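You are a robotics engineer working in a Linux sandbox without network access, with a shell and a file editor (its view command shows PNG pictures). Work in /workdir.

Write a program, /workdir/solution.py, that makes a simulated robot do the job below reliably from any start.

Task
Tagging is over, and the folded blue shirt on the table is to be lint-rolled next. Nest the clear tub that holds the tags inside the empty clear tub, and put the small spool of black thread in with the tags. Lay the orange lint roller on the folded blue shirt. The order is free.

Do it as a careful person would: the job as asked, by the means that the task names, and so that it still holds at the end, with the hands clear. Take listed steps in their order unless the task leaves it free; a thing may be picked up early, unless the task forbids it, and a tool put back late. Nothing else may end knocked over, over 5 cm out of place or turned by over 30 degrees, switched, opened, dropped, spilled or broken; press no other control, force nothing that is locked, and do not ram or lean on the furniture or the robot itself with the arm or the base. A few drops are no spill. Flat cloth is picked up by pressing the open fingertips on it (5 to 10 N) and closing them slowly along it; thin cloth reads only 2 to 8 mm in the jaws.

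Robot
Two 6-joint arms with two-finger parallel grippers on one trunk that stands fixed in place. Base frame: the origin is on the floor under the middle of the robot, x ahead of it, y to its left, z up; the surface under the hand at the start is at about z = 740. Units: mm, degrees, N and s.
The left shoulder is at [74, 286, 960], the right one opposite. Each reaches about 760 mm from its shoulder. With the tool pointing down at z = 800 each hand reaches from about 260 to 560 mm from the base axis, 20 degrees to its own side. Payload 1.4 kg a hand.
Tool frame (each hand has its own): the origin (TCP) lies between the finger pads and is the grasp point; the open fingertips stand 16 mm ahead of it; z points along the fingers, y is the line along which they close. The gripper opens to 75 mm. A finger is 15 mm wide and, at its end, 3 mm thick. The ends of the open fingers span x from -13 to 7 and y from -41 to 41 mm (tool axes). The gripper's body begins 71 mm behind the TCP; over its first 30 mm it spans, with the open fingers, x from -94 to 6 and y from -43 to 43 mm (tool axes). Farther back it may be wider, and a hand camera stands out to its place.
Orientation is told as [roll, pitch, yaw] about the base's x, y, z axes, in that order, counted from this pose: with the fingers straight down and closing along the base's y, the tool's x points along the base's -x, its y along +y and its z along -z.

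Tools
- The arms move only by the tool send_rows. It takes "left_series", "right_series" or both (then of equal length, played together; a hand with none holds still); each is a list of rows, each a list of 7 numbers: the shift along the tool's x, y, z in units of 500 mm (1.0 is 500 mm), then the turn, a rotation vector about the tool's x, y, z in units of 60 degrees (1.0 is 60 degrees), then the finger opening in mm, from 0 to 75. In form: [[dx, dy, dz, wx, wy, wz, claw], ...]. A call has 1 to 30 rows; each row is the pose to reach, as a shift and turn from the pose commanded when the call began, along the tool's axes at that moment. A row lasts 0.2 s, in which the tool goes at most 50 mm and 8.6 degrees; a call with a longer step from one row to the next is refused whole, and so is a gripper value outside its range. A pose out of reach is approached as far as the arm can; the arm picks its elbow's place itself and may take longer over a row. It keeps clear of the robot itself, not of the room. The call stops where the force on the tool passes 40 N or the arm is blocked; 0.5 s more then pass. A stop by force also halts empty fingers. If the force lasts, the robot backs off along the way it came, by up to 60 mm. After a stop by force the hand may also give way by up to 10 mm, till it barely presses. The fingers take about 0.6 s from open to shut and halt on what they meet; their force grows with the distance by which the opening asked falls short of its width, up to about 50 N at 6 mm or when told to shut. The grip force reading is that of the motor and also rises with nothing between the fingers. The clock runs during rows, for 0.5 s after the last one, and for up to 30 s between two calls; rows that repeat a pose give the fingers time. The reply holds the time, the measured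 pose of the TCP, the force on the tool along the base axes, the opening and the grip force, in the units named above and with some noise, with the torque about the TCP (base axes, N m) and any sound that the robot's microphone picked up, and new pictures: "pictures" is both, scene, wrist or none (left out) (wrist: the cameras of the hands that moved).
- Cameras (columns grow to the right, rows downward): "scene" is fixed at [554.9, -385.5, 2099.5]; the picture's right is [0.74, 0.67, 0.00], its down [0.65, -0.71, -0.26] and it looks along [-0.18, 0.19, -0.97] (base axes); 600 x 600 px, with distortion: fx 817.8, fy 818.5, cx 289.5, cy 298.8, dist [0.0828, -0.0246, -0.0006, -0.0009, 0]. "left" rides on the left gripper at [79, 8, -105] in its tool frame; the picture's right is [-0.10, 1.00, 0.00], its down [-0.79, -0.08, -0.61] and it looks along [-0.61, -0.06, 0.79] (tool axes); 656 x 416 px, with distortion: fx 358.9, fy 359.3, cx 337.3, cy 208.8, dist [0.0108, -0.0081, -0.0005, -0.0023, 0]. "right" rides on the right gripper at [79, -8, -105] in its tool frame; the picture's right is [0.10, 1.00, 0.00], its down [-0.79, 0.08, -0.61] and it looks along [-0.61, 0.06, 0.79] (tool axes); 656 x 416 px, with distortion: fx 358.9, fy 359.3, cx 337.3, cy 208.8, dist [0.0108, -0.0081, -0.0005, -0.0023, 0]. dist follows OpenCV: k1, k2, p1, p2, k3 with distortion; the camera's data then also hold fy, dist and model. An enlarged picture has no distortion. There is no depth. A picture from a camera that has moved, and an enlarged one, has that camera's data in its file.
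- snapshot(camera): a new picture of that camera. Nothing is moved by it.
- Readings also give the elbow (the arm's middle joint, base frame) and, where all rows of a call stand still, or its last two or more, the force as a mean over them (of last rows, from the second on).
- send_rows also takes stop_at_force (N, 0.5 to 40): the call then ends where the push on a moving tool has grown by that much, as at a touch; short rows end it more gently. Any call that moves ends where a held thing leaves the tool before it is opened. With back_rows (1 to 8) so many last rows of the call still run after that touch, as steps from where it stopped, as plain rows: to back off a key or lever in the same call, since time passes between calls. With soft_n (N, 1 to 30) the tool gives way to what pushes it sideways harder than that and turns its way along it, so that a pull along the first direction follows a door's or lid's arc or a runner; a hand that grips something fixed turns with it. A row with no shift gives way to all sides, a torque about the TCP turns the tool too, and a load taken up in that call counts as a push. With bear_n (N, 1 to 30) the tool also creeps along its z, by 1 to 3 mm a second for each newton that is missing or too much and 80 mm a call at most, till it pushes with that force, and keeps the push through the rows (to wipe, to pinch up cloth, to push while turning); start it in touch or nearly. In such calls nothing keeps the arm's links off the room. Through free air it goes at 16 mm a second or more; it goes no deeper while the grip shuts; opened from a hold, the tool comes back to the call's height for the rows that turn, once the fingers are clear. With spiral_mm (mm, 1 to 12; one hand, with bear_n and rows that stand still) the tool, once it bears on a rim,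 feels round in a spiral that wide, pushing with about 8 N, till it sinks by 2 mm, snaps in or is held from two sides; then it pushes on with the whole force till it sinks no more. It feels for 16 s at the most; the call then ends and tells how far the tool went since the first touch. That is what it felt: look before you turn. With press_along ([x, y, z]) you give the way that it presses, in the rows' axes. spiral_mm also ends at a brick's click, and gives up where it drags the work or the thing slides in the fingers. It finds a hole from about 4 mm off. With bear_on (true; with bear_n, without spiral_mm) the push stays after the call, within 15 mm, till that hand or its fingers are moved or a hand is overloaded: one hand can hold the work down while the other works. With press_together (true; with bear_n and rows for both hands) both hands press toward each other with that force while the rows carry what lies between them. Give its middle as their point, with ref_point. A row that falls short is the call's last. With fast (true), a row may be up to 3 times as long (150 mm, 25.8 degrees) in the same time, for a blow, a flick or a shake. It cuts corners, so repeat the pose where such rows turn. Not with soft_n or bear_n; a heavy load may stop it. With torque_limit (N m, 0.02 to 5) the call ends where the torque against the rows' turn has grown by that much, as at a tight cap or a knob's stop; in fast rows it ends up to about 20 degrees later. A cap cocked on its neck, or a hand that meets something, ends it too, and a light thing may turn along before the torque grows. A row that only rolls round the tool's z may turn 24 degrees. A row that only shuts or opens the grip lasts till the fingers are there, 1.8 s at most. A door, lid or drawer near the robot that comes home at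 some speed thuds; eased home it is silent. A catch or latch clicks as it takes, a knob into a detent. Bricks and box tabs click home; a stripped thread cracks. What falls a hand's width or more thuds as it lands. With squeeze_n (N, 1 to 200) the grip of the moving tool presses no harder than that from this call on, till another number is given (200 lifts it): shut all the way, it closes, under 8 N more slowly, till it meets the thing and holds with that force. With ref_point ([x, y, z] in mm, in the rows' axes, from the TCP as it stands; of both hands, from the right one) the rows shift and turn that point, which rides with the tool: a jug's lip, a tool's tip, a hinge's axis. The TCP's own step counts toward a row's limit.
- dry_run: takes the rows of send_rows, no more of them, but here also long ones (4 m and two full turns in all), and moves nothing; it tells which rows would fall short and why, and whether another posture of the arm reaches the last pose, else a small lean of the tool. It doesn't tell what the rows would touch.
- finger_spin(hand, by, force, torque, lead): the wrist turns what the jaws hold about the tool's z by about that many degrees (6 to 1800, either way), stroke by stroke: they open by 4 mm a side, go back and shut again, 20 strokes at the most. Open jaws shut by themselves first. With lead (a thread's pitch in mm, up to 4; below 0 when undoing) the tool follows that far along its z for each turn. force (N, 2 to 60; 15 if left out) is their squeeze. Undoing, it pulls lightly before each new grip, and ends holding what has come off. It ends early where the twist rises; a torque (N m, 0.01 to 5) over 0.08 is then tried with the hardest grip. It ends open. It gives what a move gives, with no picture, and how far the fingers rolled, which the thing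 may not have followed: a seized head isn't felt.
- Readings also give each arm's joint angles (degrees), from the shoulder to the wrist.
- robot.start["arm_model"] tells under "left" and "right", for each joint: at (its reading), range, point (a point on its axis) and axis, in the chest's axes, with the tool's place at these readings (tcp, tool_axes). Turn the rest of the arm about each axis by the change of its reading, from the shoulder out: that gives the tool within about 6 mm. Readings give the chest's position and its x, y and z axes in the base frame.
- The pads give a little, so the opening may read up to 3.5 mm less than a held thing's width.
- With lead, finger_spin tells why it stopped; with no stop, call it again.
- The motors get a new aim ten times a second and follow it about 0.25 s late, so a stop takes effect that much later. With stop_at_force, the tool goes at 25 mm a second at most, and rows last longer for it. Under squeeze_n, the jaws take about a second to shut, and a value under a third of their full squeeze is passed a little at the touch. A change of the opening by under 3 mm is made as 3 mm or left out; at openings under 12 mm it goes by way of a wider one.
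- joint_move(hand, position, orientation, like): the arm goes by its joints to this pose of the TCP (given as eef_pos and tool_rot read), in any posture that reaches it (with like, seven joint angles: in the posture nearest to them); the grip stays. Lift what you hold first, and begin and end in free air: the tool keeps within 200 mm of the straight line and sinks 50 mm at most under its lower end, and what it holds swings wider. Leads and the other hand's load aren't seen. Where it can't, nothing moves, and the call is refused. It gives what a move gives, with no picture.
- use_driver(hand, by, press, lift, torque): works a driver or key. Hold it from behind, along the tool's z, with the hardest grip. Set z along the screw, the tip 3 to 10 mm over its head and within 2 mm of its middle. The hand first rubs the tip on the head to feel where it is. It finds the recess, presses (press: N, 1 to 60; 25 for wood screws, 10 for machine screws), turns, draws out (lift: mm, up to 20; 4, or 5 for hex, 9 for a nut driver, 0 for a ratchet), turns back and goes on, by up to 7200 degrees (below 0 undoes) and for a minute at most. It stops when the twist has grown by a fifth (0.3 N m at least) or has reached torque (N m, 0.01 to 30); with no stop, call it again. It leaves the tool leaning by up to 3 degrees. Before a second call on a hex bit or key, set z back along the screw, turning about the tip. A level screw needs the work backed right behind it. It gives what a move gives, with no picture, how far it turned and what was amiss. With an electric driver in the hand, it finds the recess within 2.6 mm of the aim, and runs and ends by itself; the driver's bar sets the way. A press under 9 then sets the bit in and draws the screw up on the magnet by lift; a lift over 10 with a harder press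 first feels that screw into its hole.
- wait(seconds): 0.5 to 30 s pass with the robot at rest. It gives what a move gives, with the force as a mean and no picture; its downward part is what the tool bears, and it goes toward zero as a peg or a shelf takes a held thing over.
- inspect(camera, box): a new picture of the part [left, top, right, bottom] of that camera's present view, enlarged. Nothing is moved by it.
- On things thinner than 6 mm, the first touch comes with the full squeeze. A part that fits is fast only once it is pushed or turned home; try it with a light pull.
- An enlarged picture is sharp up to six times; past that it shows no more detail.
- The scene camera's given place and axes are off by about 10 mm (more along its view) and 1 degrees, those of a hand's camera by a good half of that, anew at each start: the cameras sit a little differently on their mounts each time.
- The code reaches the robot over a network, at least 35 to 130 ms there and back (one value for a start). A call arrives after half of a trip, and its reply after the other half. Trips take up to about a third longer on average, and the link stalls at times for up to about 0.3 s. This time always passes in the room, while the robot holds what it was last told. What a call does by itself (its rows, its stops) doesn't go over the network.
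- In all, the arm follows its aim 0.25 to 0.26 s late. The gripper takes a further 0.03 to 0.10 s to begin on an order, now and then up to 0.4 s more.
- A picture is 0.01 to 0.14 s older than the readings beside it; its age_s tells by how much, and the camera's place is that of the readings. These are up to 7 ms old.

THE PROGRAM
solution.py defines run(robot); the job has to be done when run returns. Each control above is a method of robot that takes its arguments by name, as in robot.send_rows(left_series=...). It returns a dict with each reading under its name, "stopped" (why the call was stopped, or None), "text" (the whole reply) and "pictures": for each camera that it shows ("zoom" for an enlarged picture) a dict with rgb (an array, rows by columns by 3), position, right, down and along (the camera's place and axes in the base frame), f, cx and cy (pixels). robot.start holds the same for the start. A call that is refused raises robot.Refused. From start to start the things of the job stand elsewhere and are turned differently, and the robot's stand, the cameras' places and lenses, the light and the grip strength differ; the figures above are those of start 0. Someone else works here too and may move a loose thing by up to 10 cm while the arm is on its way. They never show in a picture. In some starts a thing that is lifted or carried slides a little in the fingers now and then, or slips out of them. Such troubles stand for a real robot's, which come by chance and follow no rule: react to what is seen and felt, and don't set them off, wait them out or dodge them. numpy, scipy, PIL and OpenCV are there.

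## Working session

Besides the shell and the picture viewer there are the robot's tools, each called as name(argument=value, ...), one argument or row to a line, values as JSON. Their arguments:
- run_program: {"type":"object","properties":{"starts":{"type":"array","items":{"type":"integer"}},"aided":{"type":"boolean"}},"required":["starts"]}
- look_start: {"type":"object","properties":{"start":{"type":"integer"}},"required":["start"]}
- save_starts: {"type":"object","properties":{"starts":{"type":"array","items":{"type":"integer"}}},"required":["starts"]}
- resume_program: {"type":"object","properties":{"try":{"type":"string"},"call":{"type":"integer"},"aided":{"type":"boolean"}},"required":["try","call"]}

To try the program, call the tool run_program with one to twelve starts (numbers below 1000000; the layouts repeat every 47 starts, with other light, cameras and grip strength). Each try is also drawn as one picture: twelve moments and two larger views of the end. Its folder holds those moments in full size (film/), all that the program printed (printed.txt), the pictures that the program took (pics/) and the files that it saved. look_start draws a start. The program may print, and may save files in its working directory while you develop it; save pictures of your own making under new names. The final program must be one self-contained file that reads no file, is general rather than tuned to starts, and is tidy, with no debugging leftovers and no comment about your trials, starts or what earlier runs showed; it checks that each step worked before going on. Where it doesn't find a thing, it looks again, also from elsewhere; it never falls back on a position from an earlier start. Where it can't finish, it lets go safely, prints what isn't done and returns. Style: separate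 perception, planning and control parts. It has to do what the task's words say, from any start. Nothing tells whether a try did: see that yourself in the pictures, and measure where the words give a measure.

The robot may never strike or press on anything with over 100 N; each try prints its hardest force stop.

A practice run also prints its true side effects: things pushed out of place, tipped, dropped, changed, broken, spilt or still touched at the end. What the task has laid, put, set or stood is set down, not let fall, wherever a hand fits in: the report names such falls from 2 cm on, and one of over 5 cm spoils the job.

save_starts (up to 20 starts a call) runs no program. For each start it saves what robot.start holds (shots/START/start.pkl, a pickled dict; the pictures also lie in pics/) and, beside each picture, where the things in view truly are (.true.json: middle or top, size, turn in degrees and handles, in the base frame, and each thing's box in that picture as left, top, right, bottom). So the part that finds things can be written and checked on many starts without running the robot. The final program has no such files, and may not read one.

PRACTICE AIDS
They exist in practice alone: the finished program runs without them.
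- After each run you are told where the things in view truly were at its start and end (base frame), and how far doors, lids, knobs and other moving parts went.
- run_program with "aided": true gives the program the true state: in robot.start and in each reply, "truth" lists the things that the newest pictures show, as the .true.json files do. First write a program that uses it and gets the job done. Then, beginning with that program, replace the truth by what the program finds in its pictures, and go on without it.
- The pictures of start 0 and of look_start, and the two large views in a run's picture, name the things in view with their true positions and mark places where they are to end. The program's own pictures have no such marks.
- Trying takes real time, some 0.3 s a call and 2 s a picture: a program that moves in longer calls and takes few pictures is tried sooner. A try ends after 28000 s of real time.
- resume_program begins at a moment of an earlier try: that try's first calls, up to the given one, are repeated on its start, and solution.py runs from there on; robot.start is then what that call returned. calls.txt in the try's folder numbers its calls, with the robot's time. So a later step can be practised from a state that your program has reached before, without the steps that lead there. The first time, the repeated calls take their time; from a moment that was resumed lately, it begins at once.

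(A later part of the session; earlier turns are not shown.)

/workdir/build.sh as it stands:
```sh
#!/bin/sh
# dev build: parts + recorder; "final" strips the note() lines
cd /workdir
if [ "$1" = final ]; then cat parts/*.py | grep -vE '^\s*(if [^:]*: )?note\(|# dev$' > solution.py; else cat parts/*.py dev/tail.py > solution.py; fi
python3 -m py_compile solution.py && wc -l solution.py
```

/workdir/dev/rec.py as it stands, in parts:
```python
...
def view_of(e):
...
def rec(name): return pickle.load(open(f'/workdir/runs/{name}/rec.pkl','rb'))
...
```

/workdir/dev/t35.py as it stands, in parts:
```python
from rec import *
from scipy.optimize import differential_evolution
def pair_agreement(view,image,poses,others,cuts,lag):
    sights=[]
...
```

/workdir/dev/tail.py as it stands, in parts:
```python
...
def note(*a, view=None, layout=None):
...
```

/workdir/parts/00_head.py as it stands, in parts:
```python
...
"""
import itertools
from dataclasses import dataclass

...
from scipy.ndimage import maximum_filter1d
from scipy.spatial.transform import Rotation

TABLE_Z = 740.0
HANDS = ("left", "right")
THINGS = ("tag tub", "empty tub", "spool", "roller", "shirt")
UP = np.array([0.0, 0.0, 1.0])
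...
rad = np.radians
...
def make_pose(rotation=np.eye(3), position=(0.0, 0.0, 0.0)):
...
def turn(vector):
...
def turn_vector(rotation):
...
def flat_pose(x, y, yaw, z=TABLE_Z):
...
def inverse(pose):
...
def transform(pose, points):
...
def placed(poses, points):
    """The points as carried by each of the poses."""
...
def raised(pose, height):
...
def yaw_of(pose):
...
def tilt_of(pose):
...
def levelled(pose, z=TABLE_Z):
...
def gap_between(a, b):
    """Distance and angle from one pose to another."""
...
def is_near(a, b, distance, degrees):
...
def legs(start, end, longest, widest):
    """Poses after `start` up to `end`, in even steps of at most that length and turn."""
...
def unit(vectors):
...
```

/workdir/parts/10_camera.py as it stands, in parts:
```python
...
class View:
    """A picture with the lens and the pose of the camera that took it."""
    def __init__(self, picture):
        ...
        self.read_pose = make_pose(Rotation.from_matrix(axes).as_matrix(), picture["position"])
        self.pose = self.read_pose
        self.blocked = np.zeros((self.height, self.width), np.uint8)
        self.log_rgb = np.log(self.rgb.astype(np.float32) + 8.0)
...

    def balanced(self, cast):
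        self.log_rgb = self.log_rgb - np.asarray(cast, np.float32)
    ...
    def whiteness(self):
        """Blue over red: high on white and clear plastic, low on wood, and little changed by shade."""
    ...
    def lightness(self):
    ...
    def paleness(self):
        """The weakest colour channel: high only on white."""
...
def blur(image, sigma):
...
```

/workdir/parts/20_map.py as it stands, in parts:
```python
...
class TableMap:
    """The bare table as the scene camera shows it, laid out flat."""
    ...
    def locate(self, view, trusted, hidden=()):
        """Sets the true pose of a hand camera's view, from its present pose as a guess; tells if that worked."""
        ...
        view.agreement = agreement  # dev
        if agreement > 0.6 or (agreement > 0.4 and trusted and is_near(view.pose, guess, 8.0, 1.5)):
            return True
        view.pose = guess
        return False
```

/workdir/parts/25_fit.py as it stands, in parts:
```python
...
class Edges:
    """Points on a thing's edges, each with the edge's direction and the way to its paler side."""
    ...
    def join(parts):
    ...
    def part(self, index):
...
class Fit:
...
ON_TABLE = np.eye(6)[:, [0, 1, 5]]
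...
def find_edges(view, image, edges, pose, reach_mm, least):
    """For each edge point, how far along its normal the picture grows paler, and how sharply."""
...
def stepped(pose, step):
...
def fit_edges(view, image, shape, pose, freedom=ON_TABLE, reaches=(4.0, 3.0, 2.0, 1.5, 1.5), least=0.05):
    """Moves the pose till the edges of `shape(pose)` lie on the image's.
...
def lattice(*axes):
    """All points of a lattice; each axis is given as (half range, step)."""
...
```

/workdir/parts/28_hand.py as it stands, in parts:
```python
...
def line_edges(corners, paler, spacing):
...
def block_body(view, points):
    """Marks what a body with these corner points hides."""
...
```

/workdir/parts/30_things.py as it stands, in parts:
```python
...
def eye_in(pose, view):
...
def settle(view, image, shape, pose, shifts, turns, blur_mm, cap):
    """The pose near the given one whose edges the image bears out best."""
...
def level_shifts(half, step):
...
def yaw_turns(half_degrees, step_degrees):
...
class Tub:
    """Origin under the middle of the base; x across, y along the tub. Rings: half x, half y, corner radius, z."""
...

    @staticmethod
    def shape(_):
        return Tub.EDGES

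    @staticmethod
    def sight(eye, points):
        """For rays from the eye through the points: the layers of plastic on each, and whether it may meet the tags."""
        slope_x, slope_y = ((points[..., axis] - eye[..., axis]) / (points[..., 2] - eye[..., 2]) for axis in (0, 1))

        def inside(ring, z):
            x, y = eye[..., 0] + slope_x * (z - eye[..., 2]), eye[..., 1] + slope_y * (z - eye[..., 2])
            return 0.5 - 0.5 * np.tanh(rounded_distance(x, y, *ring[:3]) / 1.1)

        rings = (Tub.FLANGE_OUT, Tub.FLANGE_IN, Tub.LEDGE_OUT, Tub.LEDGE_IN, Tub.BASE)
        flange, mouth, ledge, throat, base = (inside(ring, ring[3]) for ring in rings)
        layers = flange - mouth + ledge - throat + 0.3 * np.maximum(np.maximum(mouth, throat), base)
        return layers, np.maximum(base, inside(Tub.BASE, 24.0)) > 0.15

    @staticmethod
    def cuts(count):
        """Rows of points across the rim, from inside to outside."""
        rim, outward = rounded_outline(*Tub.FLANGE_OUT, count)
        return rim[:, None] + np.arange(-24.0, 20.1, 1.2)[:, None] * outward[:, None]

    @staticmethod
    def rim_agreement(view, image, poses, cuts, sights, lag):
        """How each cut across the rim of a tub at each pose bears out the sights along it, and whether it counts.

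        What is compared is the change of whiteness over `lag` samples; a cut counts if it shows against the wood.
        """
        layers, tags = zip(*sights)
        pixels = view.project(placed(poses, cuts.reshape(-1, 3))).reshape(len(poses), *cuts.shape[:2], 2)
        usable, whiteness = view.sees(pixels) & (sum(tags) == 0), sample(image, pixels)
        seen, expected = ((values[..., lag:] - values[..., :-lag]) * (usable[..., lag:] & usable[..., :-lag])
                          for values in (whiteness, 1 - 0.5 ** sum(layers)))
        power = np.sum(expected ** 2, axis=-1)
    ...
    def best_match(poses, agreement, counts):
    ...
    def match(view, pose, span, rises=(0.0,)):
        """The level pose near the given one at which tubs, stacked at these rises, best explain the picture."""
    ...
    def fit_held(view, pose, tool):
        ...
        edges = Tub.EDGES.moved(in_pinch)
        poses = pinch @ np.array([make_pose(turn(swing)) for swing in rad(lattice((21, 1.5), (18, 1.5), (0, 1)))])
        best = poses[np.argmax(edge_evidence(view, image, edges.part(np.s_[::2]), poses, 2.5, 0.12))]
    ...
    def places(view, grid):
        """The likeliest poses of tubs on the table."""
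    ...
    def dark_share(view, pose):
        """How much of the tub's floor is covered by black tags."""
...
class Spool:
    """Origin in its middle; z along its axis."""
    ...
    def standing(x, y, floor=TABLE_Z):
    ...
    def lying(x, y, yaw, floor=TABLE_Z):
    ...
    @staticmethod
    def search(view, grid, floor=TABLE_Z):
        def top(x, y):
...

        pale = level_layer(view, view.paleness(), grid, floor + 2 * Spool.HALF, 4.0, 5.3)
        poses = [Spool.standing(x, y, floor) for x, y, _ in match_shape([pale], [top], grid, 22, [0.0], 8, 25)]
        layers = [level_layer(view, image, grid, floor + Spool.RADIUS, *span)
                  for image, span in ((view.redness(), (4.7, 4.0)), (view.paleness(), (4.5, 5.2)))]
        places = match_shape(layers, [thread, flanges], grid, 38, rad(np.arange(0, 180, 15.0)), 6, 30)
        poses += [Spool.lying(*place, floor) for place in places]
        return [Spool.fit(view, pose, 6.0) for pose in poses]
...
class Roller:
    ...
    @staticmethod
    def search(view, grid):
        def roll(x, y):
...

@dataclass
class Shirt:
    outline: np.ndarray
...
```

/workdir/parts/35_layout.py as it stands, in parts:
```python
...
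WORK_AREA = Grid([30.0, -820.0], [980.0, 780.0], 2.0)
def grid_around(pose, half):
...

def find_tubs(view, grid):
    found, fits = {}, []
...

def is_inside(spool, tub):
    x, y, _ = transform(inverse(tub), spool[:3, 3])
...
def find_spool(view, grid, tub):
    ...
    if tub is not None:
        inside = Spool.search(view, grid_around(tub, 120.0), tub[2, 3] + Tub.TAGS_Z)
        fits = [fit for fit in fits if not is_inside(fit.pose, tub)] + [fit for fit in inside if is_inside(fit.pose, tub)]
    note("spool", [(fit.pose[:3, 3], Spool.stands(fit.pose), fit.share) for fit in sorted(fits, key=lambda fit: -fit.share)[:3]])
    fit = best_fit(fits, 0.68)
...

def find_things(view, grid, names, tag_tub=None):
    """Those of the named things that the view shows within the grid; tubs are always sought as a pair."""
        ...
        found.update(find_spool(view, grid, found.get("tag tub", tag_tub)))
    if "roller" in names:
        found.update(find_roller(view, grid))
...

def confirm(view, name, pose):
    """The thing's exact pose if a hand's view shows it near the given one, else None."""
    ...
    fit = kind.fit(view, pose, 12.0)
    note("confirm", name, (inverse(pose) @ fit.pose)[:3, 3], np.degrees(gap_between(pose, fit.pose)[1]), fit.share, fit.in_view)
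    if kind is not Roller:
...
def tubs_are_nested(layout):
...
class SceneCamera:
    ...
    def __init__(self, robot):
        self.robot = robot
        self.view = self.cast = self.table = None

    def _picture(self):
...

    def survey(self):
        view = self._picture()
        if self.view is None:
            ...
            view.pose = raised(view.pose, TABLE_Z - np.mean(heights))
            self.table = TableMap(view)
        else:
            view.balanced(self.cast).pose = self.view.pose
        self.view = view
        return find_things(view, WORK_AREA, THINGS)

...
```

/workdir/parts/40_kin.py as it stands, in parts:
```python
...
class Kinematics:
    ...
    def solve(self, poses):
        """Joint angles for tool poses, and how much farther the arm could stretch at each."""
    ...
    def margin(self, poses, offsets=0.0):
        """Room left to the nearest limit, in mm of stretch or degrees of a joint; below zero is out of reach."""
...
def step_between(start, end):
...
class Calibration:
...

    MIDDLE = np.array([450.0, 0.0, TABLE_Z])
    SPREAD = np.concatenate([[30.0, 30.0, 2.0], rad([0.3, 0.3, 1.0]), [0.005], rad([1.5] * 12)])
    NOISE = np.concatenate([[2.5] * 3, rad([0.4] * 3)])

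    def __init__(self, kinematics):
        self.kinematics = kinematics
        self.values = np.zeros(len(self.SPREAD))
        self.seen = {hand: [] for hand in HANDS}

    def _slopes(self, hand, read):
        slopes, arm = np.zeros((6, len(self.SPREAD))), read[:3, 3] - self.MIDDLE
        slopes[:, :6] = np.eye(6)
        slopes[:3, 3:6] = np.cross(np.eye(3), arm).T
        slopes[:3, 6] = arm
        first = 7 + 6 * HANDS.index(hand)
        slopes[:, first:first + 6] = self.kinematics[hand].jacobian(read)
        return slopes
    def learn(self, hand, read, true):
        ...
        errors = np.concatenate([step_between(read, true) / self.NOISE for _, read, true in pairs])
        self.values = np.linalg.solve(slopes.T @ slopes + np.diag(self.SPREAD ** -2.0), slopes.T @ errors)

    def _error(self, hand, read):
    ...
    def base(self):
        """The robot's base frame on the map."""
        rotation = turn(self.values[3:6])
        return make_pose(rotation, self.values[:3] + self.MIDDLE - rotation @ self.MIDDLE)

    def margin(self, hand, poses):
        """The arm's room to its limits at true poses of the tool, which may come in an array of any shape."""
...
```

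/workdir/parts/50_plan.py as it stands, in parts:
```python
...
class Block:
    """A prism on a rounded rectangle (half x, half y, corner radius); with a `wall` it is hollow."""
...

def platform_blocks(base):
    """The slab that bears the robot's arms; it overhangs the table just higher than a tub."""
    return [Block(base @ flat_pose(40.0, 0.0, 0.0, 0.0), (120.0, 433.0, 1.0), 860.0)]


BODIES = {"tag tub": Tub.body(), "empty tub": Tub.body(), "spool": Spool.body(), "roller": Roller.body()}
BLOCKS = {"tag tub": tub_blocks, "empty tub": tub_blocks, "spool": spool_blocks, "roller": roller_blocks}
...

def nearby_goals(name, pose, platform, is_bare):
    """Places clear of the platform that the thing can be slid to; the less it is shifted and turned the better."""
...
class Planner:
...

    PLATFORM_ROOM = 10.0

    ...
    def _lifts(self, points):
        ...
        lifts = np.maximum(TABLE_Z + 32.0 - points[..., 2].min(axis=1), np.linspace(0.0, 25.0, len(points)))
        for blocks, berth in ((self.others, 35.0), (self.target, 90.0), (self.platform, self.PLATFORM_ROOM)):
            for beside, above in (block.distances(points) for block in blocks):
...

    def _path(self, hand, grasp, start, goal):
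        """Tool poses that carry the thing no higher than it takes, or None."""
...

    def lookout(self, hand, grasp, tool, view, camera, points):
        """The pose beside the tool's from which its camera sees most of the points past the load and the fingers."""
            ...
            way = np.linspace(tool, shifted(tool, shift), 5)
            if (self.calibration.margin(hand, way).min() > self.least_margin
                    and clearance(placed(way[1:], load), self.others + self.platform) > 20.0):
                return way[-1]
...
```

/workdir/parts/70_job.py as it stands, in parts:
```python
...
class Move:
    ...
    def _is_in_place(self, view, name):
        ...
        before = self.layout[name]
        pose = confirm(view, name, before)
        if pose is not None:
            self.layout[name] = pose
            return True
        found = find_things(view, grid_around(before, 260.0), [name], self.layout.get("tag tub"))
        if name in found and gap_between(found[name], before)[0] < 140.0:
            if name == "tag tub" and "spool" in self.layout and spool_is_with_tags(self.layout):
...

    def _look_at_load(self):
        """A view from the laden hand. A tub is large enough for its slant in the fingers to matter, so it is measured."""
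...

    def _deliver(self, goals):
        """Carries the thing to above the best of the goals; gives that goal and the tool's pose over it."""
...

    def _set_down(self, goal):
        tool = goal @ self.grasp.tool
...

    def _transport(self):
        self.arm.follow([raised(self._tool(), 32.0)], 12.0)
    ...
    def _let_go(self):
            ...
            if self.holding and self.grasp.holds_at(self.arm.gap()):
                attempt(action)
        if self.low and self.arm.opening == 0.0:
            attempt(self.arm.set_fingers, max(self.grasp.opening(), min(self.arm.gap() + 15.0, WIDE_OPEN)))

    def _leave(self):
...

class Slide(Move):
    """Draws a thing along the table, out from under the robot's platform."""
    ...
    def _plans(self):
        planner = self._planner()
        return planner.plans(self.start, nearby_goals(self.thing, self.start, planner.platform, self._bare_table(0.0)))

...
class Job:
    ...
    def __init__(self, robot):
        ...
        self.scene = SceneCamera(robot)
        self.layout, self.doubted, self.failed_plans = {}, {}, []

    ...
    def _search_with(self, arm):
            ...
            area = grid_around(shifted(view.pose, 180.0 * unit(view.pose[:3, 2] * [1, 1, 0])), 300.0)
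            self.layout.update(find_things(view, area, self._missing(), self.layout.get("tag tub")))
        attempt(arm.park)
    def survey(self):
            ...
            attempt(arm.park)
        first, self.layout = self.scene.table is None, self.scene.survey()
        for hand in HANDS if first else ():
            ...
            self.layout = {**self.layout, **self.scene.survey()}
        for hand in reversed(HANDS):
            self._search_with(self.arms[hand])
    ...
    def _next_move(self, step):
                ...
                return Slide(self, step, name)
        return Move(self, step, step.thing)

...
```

View /workdir/view/a.png

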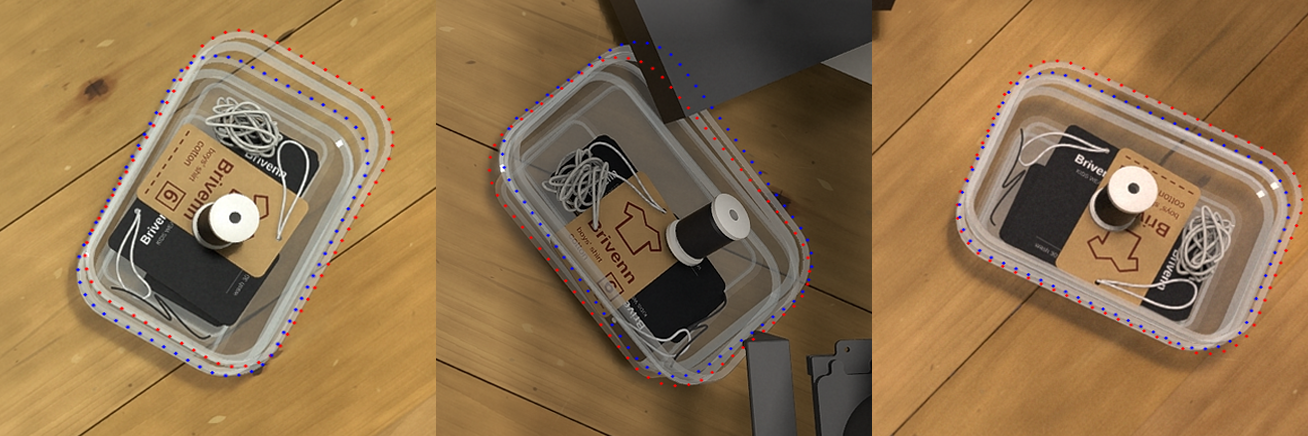

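```bash
cd /workdir && cat > dev/ed.py <<'EOF'
import os; os.chdir('/workdir/parts')
def sub(p, old, new):
    s=open(p).read(); assert s.count(old)==1,(p,old[:60],s.count(old)); open(p,'w').write(s.replace(old,new))
def between(p,a,b,new):
    s=open(p).read(); assert s.count(a)==1,(p,a[:60],s.count(a)); i=s.index(a); j=s.index(b,i) if b else len(s); open(p,'w').write(s[:i]+new+s[j:])
EOF
cd dev && python3 - <<'EOF'
from ed import *
sub('00_head.py','import itertools\n','import copy\nimport itertools\n')
sub('00_head.py','from scipy.spatial','from scipy.optimize import differential_evolution\nfrom scipy.spatial')
sub('10_camera.py','''        self.pose = self.read_pose
''','''        self.pose, self.located = self.read_pose, False
''')
sub('10_camera.py','''    def balanced(self, cast):''','''    def in_frame(self, frame):
        """The same view, with its pose told in that frame."""
        view = copy.copy(self)
        view.pose = inverse(frame) @ self.pose
        return view

    def balanced(self, cast):''')
sub('20_map.py','''        if agreement > 0.6 or (agreement > 0.4 and trusted and is_near(view.pose, guess, 8.0, 1.5)):
            return True
        view.pose = guess
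        return False''','''        view.located = agreement > 0.6 or (agreement > 0.4 and trusted and is_near(view.pose, guess, 8.0, 1.5))
        if not view.located:
            view.pose = guess
        return view.located''')

sub('30_things.py','''    @staticmethod
    def fit_held(''','''    @staticmethod
    def fit_pair(view, upper, lower, span):
        """Fits two tubs at once: one near `upper` that may lie at any slant, and one on the table near `lower`."""
        image, rim = blur(view.whiteness(), 0.7), flat_pose(0.0, 0.0, 0.0, Tub.HEIGHT)

        def varied(pose, steps):
            poses = np.tile(pose @ rim, (len(steps), 1, 1))
            poses[:, :3, :3] = turn(steps[:, 3:]) @ pose[:3, :3]
            poses[:, :3, 3] += steps[:, :3]
            return poses @ inverse(rim)

        def agreements(steps, cuts, lag):
            pair = varied(upper, steps[:6].T), varied(lower, (ON_TABLE @ steps[6:]).T)
            frames = [np.linalg.inv(poses) for poses in pair]
            for poses in pair:
                sights = [Tub.sight(placed(frame, view.pose[None, :3, 3])[:, None].astype(np.float32),
                                    placed(frame @ poses, cuts.reshape(-1, 3)).reshape(-1, *cuts.shape).astype(np.float32))
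                          for frame in frames]
                yield (poses, *Tub.rim_agreement(view, image, poses, cuts, sights, lag))

        def misfit(steps):
            return -sum(np.sum(np.maximum(part, 0.0) ** 2, axis=1) for _, part, _ in agreements(steps, Tub.cuts(24), 4))

        spans = span * np.array([1.0, 1.0, 0.8, *rad([0.8, 0.8, 0.55]), 0.45, 0.45, rad(0.3)])
        best = min((differential_evolution(misfit, np.stack([-spans, spans], axis=1), maxiter=120, tol=0.002, seed=seed,
                                           mutation=(0.4, 0.9), recombination=0.9, polish=False, updating="deferred",
                                           vectorized=True) for seed in range(3)), key=lambda result: result.fun)
        return [Tub.best_match(*parts) for parts in agreements(best.x[:, None], Tub.cuts(48), 3)]

    @staticmethod
    def is_askew(pose):
        return tilt_of(pose) > rad(0.1)

    @staticmethod
    def fit_held(''')
sub('30_things.py','rad(lattice((21, 1.5), (18, 1.5), (0, 1)))','rad(lattice((27, 1.5), (18, 1.5), (0, 1)))')
sub('30_things.py','''    def search(view, grid, floor=TABLE_Z):''','''    def search(view, grid):''')
sub('30_things.py','view.paleness(), grid, floor + 2 * Spool.HALF','view.paleness(), grid, TABLE_Z + 2 * Spool.HALF')
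sub('30_things.py','Spool.standing(x, y, floor) for','Spool.standing(x, y) for')
sub('30_things.py','image, grid, floor + Spool.RADIUS','image, grid, TABLE_Z + Spool.RADIUS')
sub('30_things.py','Spool.lying(*place, floor) for','Spool.lying(*place) for')
sub('30_things.py','''@dataclass
class Shirt:''','''class Platform:
    """The dark slab that bears the robot's arms, in the base frame. It overhangs the table just higher than a tub."""

    MIDDLE, HALF, BOTTOM, TOP = np.array([41.5, 0.0]), np.array([120.5, 433.0]), 795.0, 860.0

    @staticmethod
    def edges(view, base):
        eye, parts = eye_in(base, view), []
        corners = Platform.MIDDLE + Platform.HALF * [[1, -1], [1, 1], [-1, 1], [-1, -1]]
        for start, end in zip(corners, np.roll(corners, -1, axis=0)):
            outward = np.cross(unit([*(end - start), 0.0]), UP)
            z = Platform.BOTTOM if (eye[:2] - start) @ outward[:2] > 0 else Platform.TOP
            parts.append(line_edges(np.array([[*start, z], [*end, z]]), outward, 6.0))
        return Edges.join(parts)

    @staticmethod
    def search(view):
        """The robot's base frame as the slab's outline shows it, or None."""
        def shape(at):
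            return Platform.edges(view, at)

        image = view.lightness()
        base = settle(view, image, shape, np.eye(4), level_shifts(66, 3.0), yaw_turns(3, 0.5), 2.0, 0.3)
        fit = fit_edges(view, blur(image, 0.7), shape, base, ON_TABLE, (4.0, 3.0, 2.0, 2.0), 0.1)
        _, _, _, _, visible, found = find_edges(view, blur(image, 0.7), shape(fit.pose), fit.pose, 5.0, 0.1)
        ends = np.abs(shape(fit.pose).paler[:, 1]) > 0.5
        note("platform", fit.pose[:2, 3], np.degrees(yaw_of(fit.pose)), fit.share, fit.in_view, (found & ends).sum(), found.sum() / visible.sum())
        return fit.pose if fit.share > 0.3 and (found & ends).sum() > 12 else None


@dataclass
class Shirt:''')

between('35_layout.py','def find_tubs(','def is_inside(','''def find_level_tubs(view, grid):
    """The tubs that stand level, singly or nested, and how well the picture bears out the one with the tags."""
    found, fits, share = {}, [], 0.0
    for pose in Tub.places(view, grid):
        single = Tub.fit(view, pose, 20.0)
        if Tub.dark_share(view, single.pose) < 0.08:
            fits.append((single, {"empty tub": single.pose}))
        else:
            nest = Tub.match(view, pose, 20.0, (0.0, Tub.NESTED_RISE))
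            fits += [(single, {"tag tub": single.pose}),
                     (nest, {"empty tub": nest.pose, "tag tub": raised(nest.pose, Tub.NESTED_RISE)})]
    note("tubs", [(list(tubs), fit.pose[:2, 3], fit.share, fit.in_view) for fit, tubs in fits if fit.share > 0.7])
    for fit, tubs in sorted(fits, key=lambda item: -item[0].share):
        apart = all(gap_between(fit.pose, pose)[0] > 110.0 for pose in found.values())
        if fit.share > 0.92 - 0.2 * fit.in_view and fit.in_view > 0.35 and apart and not set(tubs) & set(found):
            found.update(tubs)
            share = fit.share if "tag tub" in tubs else share
    return found, share


def find_tubs(view, grid, before):
    """Both tubs. Unless they plainly stand apart, a tag tub that lies askew is looked for as well."""
    found, share = find_level_tubs(view, grid)
    likely = {**before, **found}
    if not {"tag tub", "empty tub"} <= set(likely) or (len(found) == 2 and share > 0.85 and not tubs_are_nested(found)):
        return found
    upper, lower = Tub.fit_pair(view, levelled(likely["tag tub"], TABLE_Z + 24.0), likely["empty tub"], 38.0)
    note("pair", upper.pose[:3, 3], np.degrees(tilt_of(upper.pose)), upper.share, upper.in_view, lower.pose[:2, 3], lower.share, lower.in_view)
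    if upper.share > max(share + 0.04, 0.78) and upper.in_view > 0.35 and Tub.dark_share(view, upper.pose) > 0.08:
        found["tag tub"] = upper.pose
        if lower.share > 0.75:
            found["empty tub"] = lower.pose
    return found


''')
between('35_layout.py','''        inside = Spool.search(''','''    note("spool"''','''        floor = tub @ flat_pose(0.0, 0.0, 0.0, Tub.TAGS_Z - TABLE_Z)
        inside = [Fit(floor @ fit.pose, fit.share, fit.in_view)
                  for fit in Spool.search(view.in_frame(floor), grid_around(np.eye(4), 120.0))]
        fits = [fit for fit in fits if not is_inside(fit.pose, tub)] + [fit for fit in inside if is_inside(fit.pose, tub)]
''')
between('35_layout.py','def find_things(','''    if "roller" in names''','''def find_things(view, grid, names, before):
    """Those of the named things that the view shows within the grid; `before` is the layout as last known."""
    found = find_tubs(view, grid, before) if {"tag tub", "empty tub"} & set(names) else {}
    if "spool" in names:
        found.update(find_spool(view, grid, {**before, **found}.get("tag tub")))
''')
between('35_layout.py','def confirm(','''    note("confirm"''','''def confirm(view, name, layout):
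    """The thing's exact pose if a hand's view shows it about where the layout has it, else None."""
    pose, (kind, least) = layout[name], {"spool": (Spool, 0.55), "roller": (Roller, 0.55)}.get(name, (Tub, 0.8))
    if name == "tag tub" and Tub.is_askew(pose) and "empty tub" in layout:
        fit = Tub.fit_pair(view, pose, layout["empty tub"], 9.0)[0]
    else:
        fit = kind.fit(view, pose, 12.0)
''')
sub('35_layout.py','''        self.view = self.cast = self.table = None
''','''        self.view = self.cast = self.table = self.base = None
''')
sub('35_layout.py','''    def survey(self):
''','''    def survey(self, before):
''')
sub('35_layout.py','''            self.table = TableMap(view)
''','''            self.table, self.base = TableMap(view), Platform.search(view)
''')
sub('35_layout.py','return find_things(view, WORK_AREA, THINGS)','return find_things(view, WORK_AREA, THINGS, before)')

# calibration anchored on the seen base
between('40_kin.py','''    MIDDLE = np.array([450.0''','''    def _slopes(''','''    MIDDLE = np.array([450.0, 0.0, TABLE_Z])
    NOISE = np.concatenate([[2.5] * 3, rad([0.4] * 3)])

    def __init__(self, kinematics):
        self.kinematics = kinematics
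        self.spread = np.concatenate([[30.0, 30.0, 2.0], rad([0.3, 0.3, 1.0]), [0.005], rad([1.5] * 12)])
        self.expected = self.values = np.zeros(len(self.spread))
        self.seen, self.seen_base = {hand: [] for hand in HANDS}, None

    def anchor(self, base):
        """Takes in where the robot's base frame is seen to be on the map."""
        self.seen_base = base
        self.expected[:6] = step_between(make_pose(position=self.MIDDLE), base @ make_pose(position=self.MIDDLE))
        self.spread[[0, 1, 5]] = 4.0, 4.0, rad(0.4)

''')
sub('40_kin.py','np.zeros((6, len(self.SPREAD)))','np.zeros((6, len(self.spread)))')
sub('40_kin.py','''        self.values = np.linalg.solve(slopes.T @ slopes + np.diag(self.SPREAD ** -2.0), slopes.T @ errors)
''','''        self.values = np.linalg.solve(slopes.T @ slopes + np.diag(self.spread ** -2.0),
                                      slopes.T @ errors + self.expected / self.spread ** 2)
''')
sub('40_kin.py','''        rotation = turn(self.values[3:6])
''','''        if self.seen_base is not None:
            return self.seen_base
        rotation = turn(self.values[3:6])
''')

# planning
between('50_plan.py','def platform_blocks(','BODIES = {','''def platform_blocks(base):
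    return [Block(base @ flat_pose(*Platform.MIDDLE, 0.0, 0.0), (*Platform.HALF, 1.0), Platform.TOP)]


''')
between('50_plan.py','def nearby_goals(','''

# ====''','''def nearby_goals(name, home, platform, is_bare):
    """Places clear of the platform that the thing can be slid to; if at all possible it stays near its home."""
    goals = []
    for x, y, degrees in lattice((88, 4), (88, 4), (25, 12.5)):
        goal = stepped(home, np.array([x, y, 0.0, 0.0, 0.0, rad(degrees)]))
        body = transform(goal, BODIES[name])
        if 9.0 < (room := clearance(body, platform)) < 35.0 and is_bare(body).mean() > 0.8:
            shift = np.hypot(x, y)
            goals.append((goal, shift / 40 + max(shift - 43.5, 0.0) + (max(24.0 - room, 0.0) / 6) ** 2))
    return goals
''')
sub('50_plan.py','PLATFORM_ROOM = 10.0','PLATFORM_ROOM = 5.0')
sub('50_plan.py','((self.others, 35.0), (self.target, 90.0), (self.platform, self.PLATFORM_ROOM))','((self.others, 35.0), (self.target, 90.0))')
between('50_plan.py','    def _path(','    def lookout(','''    def _keeps_off_platform(self, tools, grasp):
        """Whether hand and load have room on this way; the load may come no nearer than it is at either end."""
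        rooms = [clearance(load, self.platform) for load in placed(tools @ inverse(grasp.tool), BODIES[self.name])]
        return (min(rooms) > min(20.0, rooms[0], rooms[-1]) - 1.5
                and clearance(placed(tools, HAND_BULK), self.platform) > 19.0)

    def _path(self, hand, grasp, start, goal):
        """Tool poses that carry the thing no higher than it takes, in a bow round the platform if need be; or None."""
        for bow in (0.0, 50.0, 100.0):
            things = np.array([start] + legs(start, goal, 22.0, rad(6.0)))
            things[:, 0, 3] += bow * np.sin(np.linspace(0.0, np.pi, len(things)))
            tools = things @ grasp.tool
            lifts = self._lifts(np.concatenate([placed(things, BODIES[self.name]), placed(tools, HAND_BULK),
                                                placed(tools, finger_points(grasp.width))], axis=1))
            if lifts is None:
                break
            tools[:, 2, 3] += lifts
            if self._keeps_off_platform(tools, grasp):
                steady = np.abs(np.diff(self.calibration.kinematics[hand].solve(tools)[0], axis=0)).max() < rad(40)
                return list(tools) if steady and self.calibration.margin(hand, tools).min() > self.least_margin / 2 else None
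        return None

''')
sub('50_plan.py','''            if (self.calibration.margin(hand, way).min() > self.least_margin
                    and clearance(placed(way[1:], load), self.others + self.platform) > 20.0):''','''            if (self.calibration.margin(hand, way).min() > self.least_margin and self._keeps_off_platform(way, grasp)
                    and clearance(placed(way, load), self.others) > 14.0
                    and clearance(transform(way[-1], load), self.platform) > 20.0):''')

# job
sub('70_job.py','''        pose = confirm(view, name, before)
        if pose is not None:
            self.layout[name] = pose
            return True
        found = find_things(view, grid_around(before, 260.0), [name], self.layout.get("tag tub"))
''','''        pose = confirm(view, name, self.layout)
        if pose is not None:
            self.layout[name] = pose if view.located or name == self.thing else before
            return True
        found = find_things(view, grid_around(before, 260.0), [name], {} if "tub" in name else self.layout)
''')
between('70_job.py','    def _look_at_load(','    def _deliver(','''    def _measure_load(self, view):
        """A small thing is taken to sit in the fingers as planned."""

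    def _look_at_load(self):
        self.layout[self.thing] = self._load()
        view = self._look()
        self._measure_load(view)
        self.layout[self.thing] = self._load()
        block_body(view, transform(self._load(), BODIES[self.thing]))
        return view

''')
between('70_job.py','    def _set_down(','    def _transport(','''    def _lower_to(self, goal):
        tool = goal @ self.grasp.tool
        self.arm.move_to(raised(tool, min(self.arm.pose()[2, 3] - tool[2, 3], 42.0)), 16.0, 2.5)
        for _ in range(2):
            self.arm.follow([raised(tool, -2.0)], 9.0)
            note("down", step_between(tool, self.arm.pose())[:3], self.arm.gap(), self.arm.reply[self.arm.hand + "_ft_force"])
            if self.arm.pose()[2, 3] < tool[2, 3] + 2.0:
                break

    def _set_down(self, goal):
        self._lower_to(goal)
        self.holding = False

''')
sub('70_job.py','''                attempt(action)
        if self.low and self.arm.opening == 0.0:
''','''                attempt(action)
        if self.low and self.arm.opening == 0.0:
            self.layout[self.thing] = self._load()
''')
sub('70_job.py','''class Slide(Move):''','''class Nesting(Move):
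    """A tub is large enough for its slant in the fingers to matter, and may catch on the other's rim."""

    def _measure_load(self, view):
        """Mends the grasp by what the view shows of the tub; tells whether it shows it well."""
        fit = Tub.fit_held(view, self._load(), self.arm.pose())
        change = inverse(self.plan.grasp.tool) @ inverse(fit.pose) @ self.arm.pose()  # dev
        note("held", change[:3, 3], np.degrees(turn_vector(change[:3, :3])), fit.share, fit.in_view)
        if fit.share > 0.62:
            self.grasp = Grasp(inverse(fit.pose) @ self.arm.pose(), self.grasp.width)
        return fit.share > 0.62

    def _is_seated(self, goal):
        seen = self._measure_load(self._look())
        note("seated", seen, step_between(goal, self._load())[:3], np.degrees(tilt_of(self._load())))
        return seen and self._load()[2, 3] < goal[2, 3] + 6.0 and tilt_of(self._load()) < rad(5.0)

    def _set_down(self, goal):
        for tries_left in () if self.relay else (2, 1, 0):
            self._look_at_load()
            self._lower_to(goal)
            if self._is_seated(goal) or not tries_left:
                self.holding = False
                return
            self.arm.follow([raised(self.arm.pose(), 45.0)], 12.0)
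            self._check_grip()
            self.grasp = self.plan.grasp
            goal = self._carry()
        super()._set_down(goal)


class Slide(Move):''')
between('70_job.py','''        planner = self._planner()
        return planner.plans(self.start, nearby''','''

# ====''','''        planner, home = self._planner(), self.job.homes.setdefault(self.thing, self.start)
        return planner.plans(self.start, nearby_goals(self.thing, home, planner.platform, self._bare_table(0.0)))

    def _transport(self):
        """The thing lags in the fingers, so the last bit is slid by sight."""
        self.holding = False
        self.arm.follow(self.plan.path, 10.0)
        for _ in range(3):
            self._check_grip()
            self.layout[self.thing] = self._load()
            pose = confirm(self._look(), self.thing, self.layout)
            if pose is None or is_near(pose, self.plan.goal, 2.0, 1.5):
                break
            self.arm.move_to(self.plan.goal @ inverse(pose) @ self.arm.pose(), 6.0, 2.0)
''')
sub('70_job.py','self.layout, self.doubted, self.failed_plans = {}, {}, []','self.layout, self.doubted, self.homes, self.failed_plans = {}, {}, {}, []')
sub('70_job.py','self._missing(), self.layout.get("tag tub")))','self._missing(), self.layout))')
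between('70_job.py','''        first, self.layout =''','''        for hand in reversed(HANDS)''','''        before, self.layout = self.layout, self.scene.survey(self.layout)
        if self.scene.base is not None and self.calibration.seen_base is None:
            self.calibration.anchor(self.scene.base)
        for hand, arm in self.arms.items():
            if not before and not arm.is_calibrated():
                arm.locate(View(self.robot.start["pictures"][hand]), self.robot.start, self.scene.table, [])
        if self._missing():
            self.layout = {**self.layout, **self.scene.survey(before)}
''')
sub('70_job.py','''        return Move(self, step, step.thing)''','''        return (Nesting if step.thing == "tag tub" else Move)(self, step, step.thing)''')
EOF
cd /workdir; ./build.sh; cd dev; sed -i 's/+ 1.6s//' t15.py; python3 t15.py | cut -c1-170; cat > t36.py <<'EOF'
from rec import *
import sys
for name in sys.argv[1:]:
    st,calls,LOG=rec(name); E=[e for e in LOG if e['kind']=='layout']; v=view_of(E[-1]); t=time.time(); print(name); Platform.search(view_of(E[0]))
    L=find_things(v,WORK_AREA,THINGS,{k:p for k,p in E[-2]['layout'].items() if k!='shirt'}); print([S.is_done(L) for S in STEPS],'%.1fs'%(time.time()-t))
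EOF
python3 t36.py 010_start1 010_start2 010_start3 009_start4 008_start0 008_start7 | grep -v roller
```

```text
2317 solution.py
 1 | spo r c 0.1 w28 tilt  8 m 31 21 z  72 | tag l c 6.7 w 6 tilt 34 m 71 28 z  71 | rol r c 1.8 w26 tilt 24 m 28 71 z  32 0.6s
 2 | spo l c 0.0 w28 tilt  0 m 54 48 z  72 | tag l c 0.0 w 6 tilt 13 m 54 43 z  71 | rol l c 3.2 w26 tilt 41 m 54 30 z  32 0.7s
slide ('left', np.float64(4.794109453930005), array([32., 28.,  0.]), np.float64(25.0), np.float64(12.477981278628494), array([230.3, 488.7, 795.8]))
 3 | spo l c 0.0 w28 tilt  0 m 31 54 z  72 | tag l c 0.0 w 6 tilt 13 m 31 24 z  71 | rol l c 3.3 w26 tilt 41 m 41 27 z  32 1.8s
 4 | spo r c 3.3 w28 tilt  8 m  4 22 z  73 | tag l c 0.2 w 6 tilt 13 m 55 47 z  71 | rol r c 7.0 w 5 tilt 24 m 31 36 z  32 0.5s
 7 | spo r c 0.0 w28 tilt  0 m 48 40 z  72 | tag l c 0.8 w 6 tilt 21 m 42 33 z  72 | rol r c 8.2 w 5 tilt 40 m 42 41 z  32 0.4s
 9 | spo r c 0.0 w28 tilt  0 m 56 39 z  72 | tag l c 4.3 w 6 tilt 42 m 59 32 z  71 | rol r c 1.2 w26 tilt  0 m 29 34 z  32 0.6s
10 | spo r c 0.0 w28 tilt  0 m 54 31 z  72 | tag l c 1.1 w 6 tilt 15 m 38 56 z  71 | rol NONE [612. -28.] 25 0.5s
12 | spo r c 0.0 w28 tilt  0 m 48 55 z  72 | tag r c 0.4 w 6 tilt 13 m 44 34 z  71 | rol r c 3.7 w26 tilt 32 m 27 48 z  32 0.5s
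14 | spo r c 0.0 w28 tilt  0 m 32 36 z  72 | tag l c 7.8 w 6 tilt 42 m 73 36 z  71 | rol r c 4.2 w26 tilt 44 m 18 45 z  32 0.4s
16 | spo r c 0.0 w28 tilt  0 m 56 38 z  72 | tag l c 3.4 w 6 tilt 15 m  5 26 z  71 | rol r c 4.4 w26 tilt 45 m 26 52 z  32 0.5s
26 | spo r c 0.0 w28 tilt  0 m 55 32 z  72 | tag l c 0.7 w 6 tilt 15 m 41 21 z  71 | rol r c 8.1 w 5 tilt 40 m 27 35 z  32 0.5s
31 | spo l c 0.0 w28 tilt  0 m 45 53 z  72 | tag l c 0.0 w 6 tilt 13 m 50 50 z  72 | rol l c 5.3 w26 tilt 54 m 49 26 z  32 0.6s
37 | spo r c 0.0 w28 tilt  0 m 49 44 z  72 | tag l c 0.4 w 6 tilt 13 m 52 30 z  71 | rol r c 7.4 w 5 tilt 32 m 57 27 z  32 0.5s
38 | spo r c 0.0 w28 tilt  0 m 54 35 z  72 | tag l c 4.3 w 6 tilt 42 m 63 35 z  71 | rol r c 8.0 w 5 tilt 40 m 27 55 z  32 0.4s
010_start1
@0 platform [-0.4 -67.1] 0.45 0.61 0.74 3 0.77
@0 tubs (((tag tub) [538.0 271.0] 0.75 0.83) ((empty tub tag tub) [537.0 271.5] 0.78 0.83) ((empty tub) [291.5 -501.5] 0.76 0.31))
@0 pair [531.9 277.6 767.1] 7.1 0.93 0.98 [537.5 270.9] 0.92 0.83
@0 spool (([542.3 266.0 794.7] True 0.82) ([511.8 308.4 801.1] True 0.48) ([567.7 294.1 788.0] False 0.35))
[np.True_, np.False_, np.True_] 12.7s
010_start2
@0 platform [0.7 8.6] 0.25 0.52 0.75 31 0.79
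@0 tubs (((tag tub) [283.0 576.0] 0.70 0.77) ((empty tub tag tub) [282.5 577.0] 0.89 0.77) ((empty tub) [551.0 -132.5] 0.82 0.29))
@0 pair [281.7 578.1 755.6] 0.74 0.95 0.77 [282.5 575.9] 0.95 0.77
@0 spool (([275.6 578.0 785.0] True 0.82) ([333.7 604.8 777.8] False 0.39) ([674.8 123.0 754.0] False 0.38))
[np.True_, np.True_, np.True_] 15.0s
010_start3
@0 platform [-6.6 1.7] -1.05 0.71 0.85 15 0.72
@0 tubs (((tag tub) [222.0 510.0] 0.86 0.94) ((empty tub tag tub) [223.0 509.5] 0.91 0.94) ((empty tub) [648.5 -266.5] 0.82 0.27))
@0 pair [225.0 510.6 757.8] 2.72 0.94 0.92 [222.2 510.1] 0.92 0.94
@0 spool (([221.1 509.1 785.3] True 1.00) ([234.6 455.9 778.0] False 0.47) ([243.8 546.6 778.0] False 0.44))
[np.True_, np.True_, np.True_] 12.8s
009_start4
@0 platform [2.3 12.9] 0.35 0.82 1.00 67 0.82
@0 tubs (((tag tub) [396.5 195.0] 0.76 0.77) ((empty tub tag tub) [396.5 196.0] 0.91 0.77) ((empty tub) [634.5 -608.5] 0.76 0.40))
@0 pair [382.2 208.1 775.3] 35.0 0.87 0.77 [396.1 195.8] 0.88 0.79
@0 spool (([384.5 200.9 785.3] True 0.78) ([359.6 150.1 785.3] True 0.43) ([355.5 147.8 778.0] False 0.38))
[np.True_, np.True_, np.True_] 14.2s
008_start0
@0 platform [13.3 -41.3] 0.63 0.67 0.78 26 0.84
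@0 tubs (((empty tub tag tub) [429.0 153.0] 0.90 0.77) ((empty tub) [208.0 -555.0] 0.81 0.29))
@0 pair [429.6 153.7 753.8] 2.09 0.88 0.77 [429.2 153.1] 0.91 0.77
@0 spool (([432.7 150.6 785.3] True 0.95) ([434.7 135.7 778.0] False 0.44) ([463.8 157.6 778.0] False 0.43))
[np.True_, np.True_, np.True_] 14.3s
008_start7
@0 platform [7.8 2.6] 0.13 0.71 0.52 25 0.71
@0 tubs (((tag tub) [411.5 88.5] 0.79 1.00) ((empty tub tag tub) [411.0 87.5] 0.94 1.00) ((empty tub) [678.5 -720.5] 0.80 0.48))
@0 pair [410.9 86.3 758.0] 1.61 0.96 1.00 [411.4 88.1] 0.96 1.00
@0 spool (([398.8 94.5 785.3] True 0.98) ([455.9 61.4 778.0] False 0.43) ([414.8 144.3 778.0] False 0.37))
[np.True_, np.True_, np.True_] 12.4s
```

```bash
cd /workdir/dev && python3 - <<'EOF'
from ed import *
between('30_things.py','''        def shape(at):
            return Platform.edges(view, at)
''','''

@dataclass
class Shirt''','''        def shape(at):
            return Platform.edges(view, at)

        def ends(at):
            edges = shape(at)
            return edges.part(np.abs(edges.paler[:, 1]) > 0.5)

        image = blur(view.lightness(), 0.7)
        base = settle(view, image, shape, np.eye(4), lattice((66, 2), (0, 1), (0, 1)), yaw_turns(3, 0.25), 2.0, 0.3)
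        base = settle(view, image, ends, base, lattice((0, 1), (70, 1), (0, 1)), yaw_turns(0, 1), 2.0, 0.3)
        fit = fit_edges(view, image, shape, base, ON_TABLE, (4.0, 3.0, 2.0, 2.0), 0.1)
        ends_found = find_edges(view, image, ends(fit.pose), fit.pose, 5.0, 0.1)[-1].sum()
        note("platform", fit.pose[:2, 3], np.degrees(yaw_of(fit.pose)), fit.share, fit.in_view, ends_found)
        return fit.pose if fit.share > 0.3 and ends_found > 12 else None
''')
sub('35_layout.py','fit.share > 0.92 - 0.2 * fit.in_view and','fit.share > max(0.8, 1.0 - 0.3 * fit.in_view) and')
sub('35_layout.py','''    upper, lower = Tub.fit_pair(view, levelled(likely["tag tub"], TABLE_Z + 24.0), likely["empty tub"], 38.0)
''','''    searches = ((likely["tag tub"], 9.0), (levelled(likely["tag tub"], TABLE_Z + 24.0), 38.0))
    upper, lower = max((Tub.fit_pair(view, pose, likely["empty tub"], span) for pose, span in searches),
                       key=lambda fits: fits[0].share + fits[1].share)
''')
EOF
cd /workdir; ./build.sh; cd dev; python3 t36.py 010_start1 010_start3 009_start4 008_start0 | grep -vE "roller|tubs|spool"
```

```text
2323 solution.py
010_start1
@0 platform [-0.8 -9.3] 0.43 0.66 0.75 32
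@0 pair [531.6 279.7 763.6] 8.5 0.93 0.98 [537.4 270.9] 0.92 0.83
[np.True_, np.False_, np.True_] 17.3s
010_start3
@0 platform [-6.6 1.7] -1.05 0.71 0.85 15
@0 pair [225.0 510.6 757.8] 2.72 0.94 0.92 [222.2 510.1] 0.92 0.94
[np.True_, np.True_, np.True_] 14.5s
009_start4
@0 platform [2.3 12.9] 0.35 0.82 1.00 67
@0 pair [396.4 196.4 756.4] 0.44 0.95 0.77 [396.4 195.2] 0.96 0.77
[np.True_, np.True_, np.True_] 21.6s
008_start0
@0 platform [13.3 -41.3] 0.63 0.67 0.78 26
@0 pair [429.5 153.7 753.9] 2.00 0.89 0.77 [429.3 153.0] 0.91 0.77
[np.True_, np.True_, np.True_] 21.0s
```

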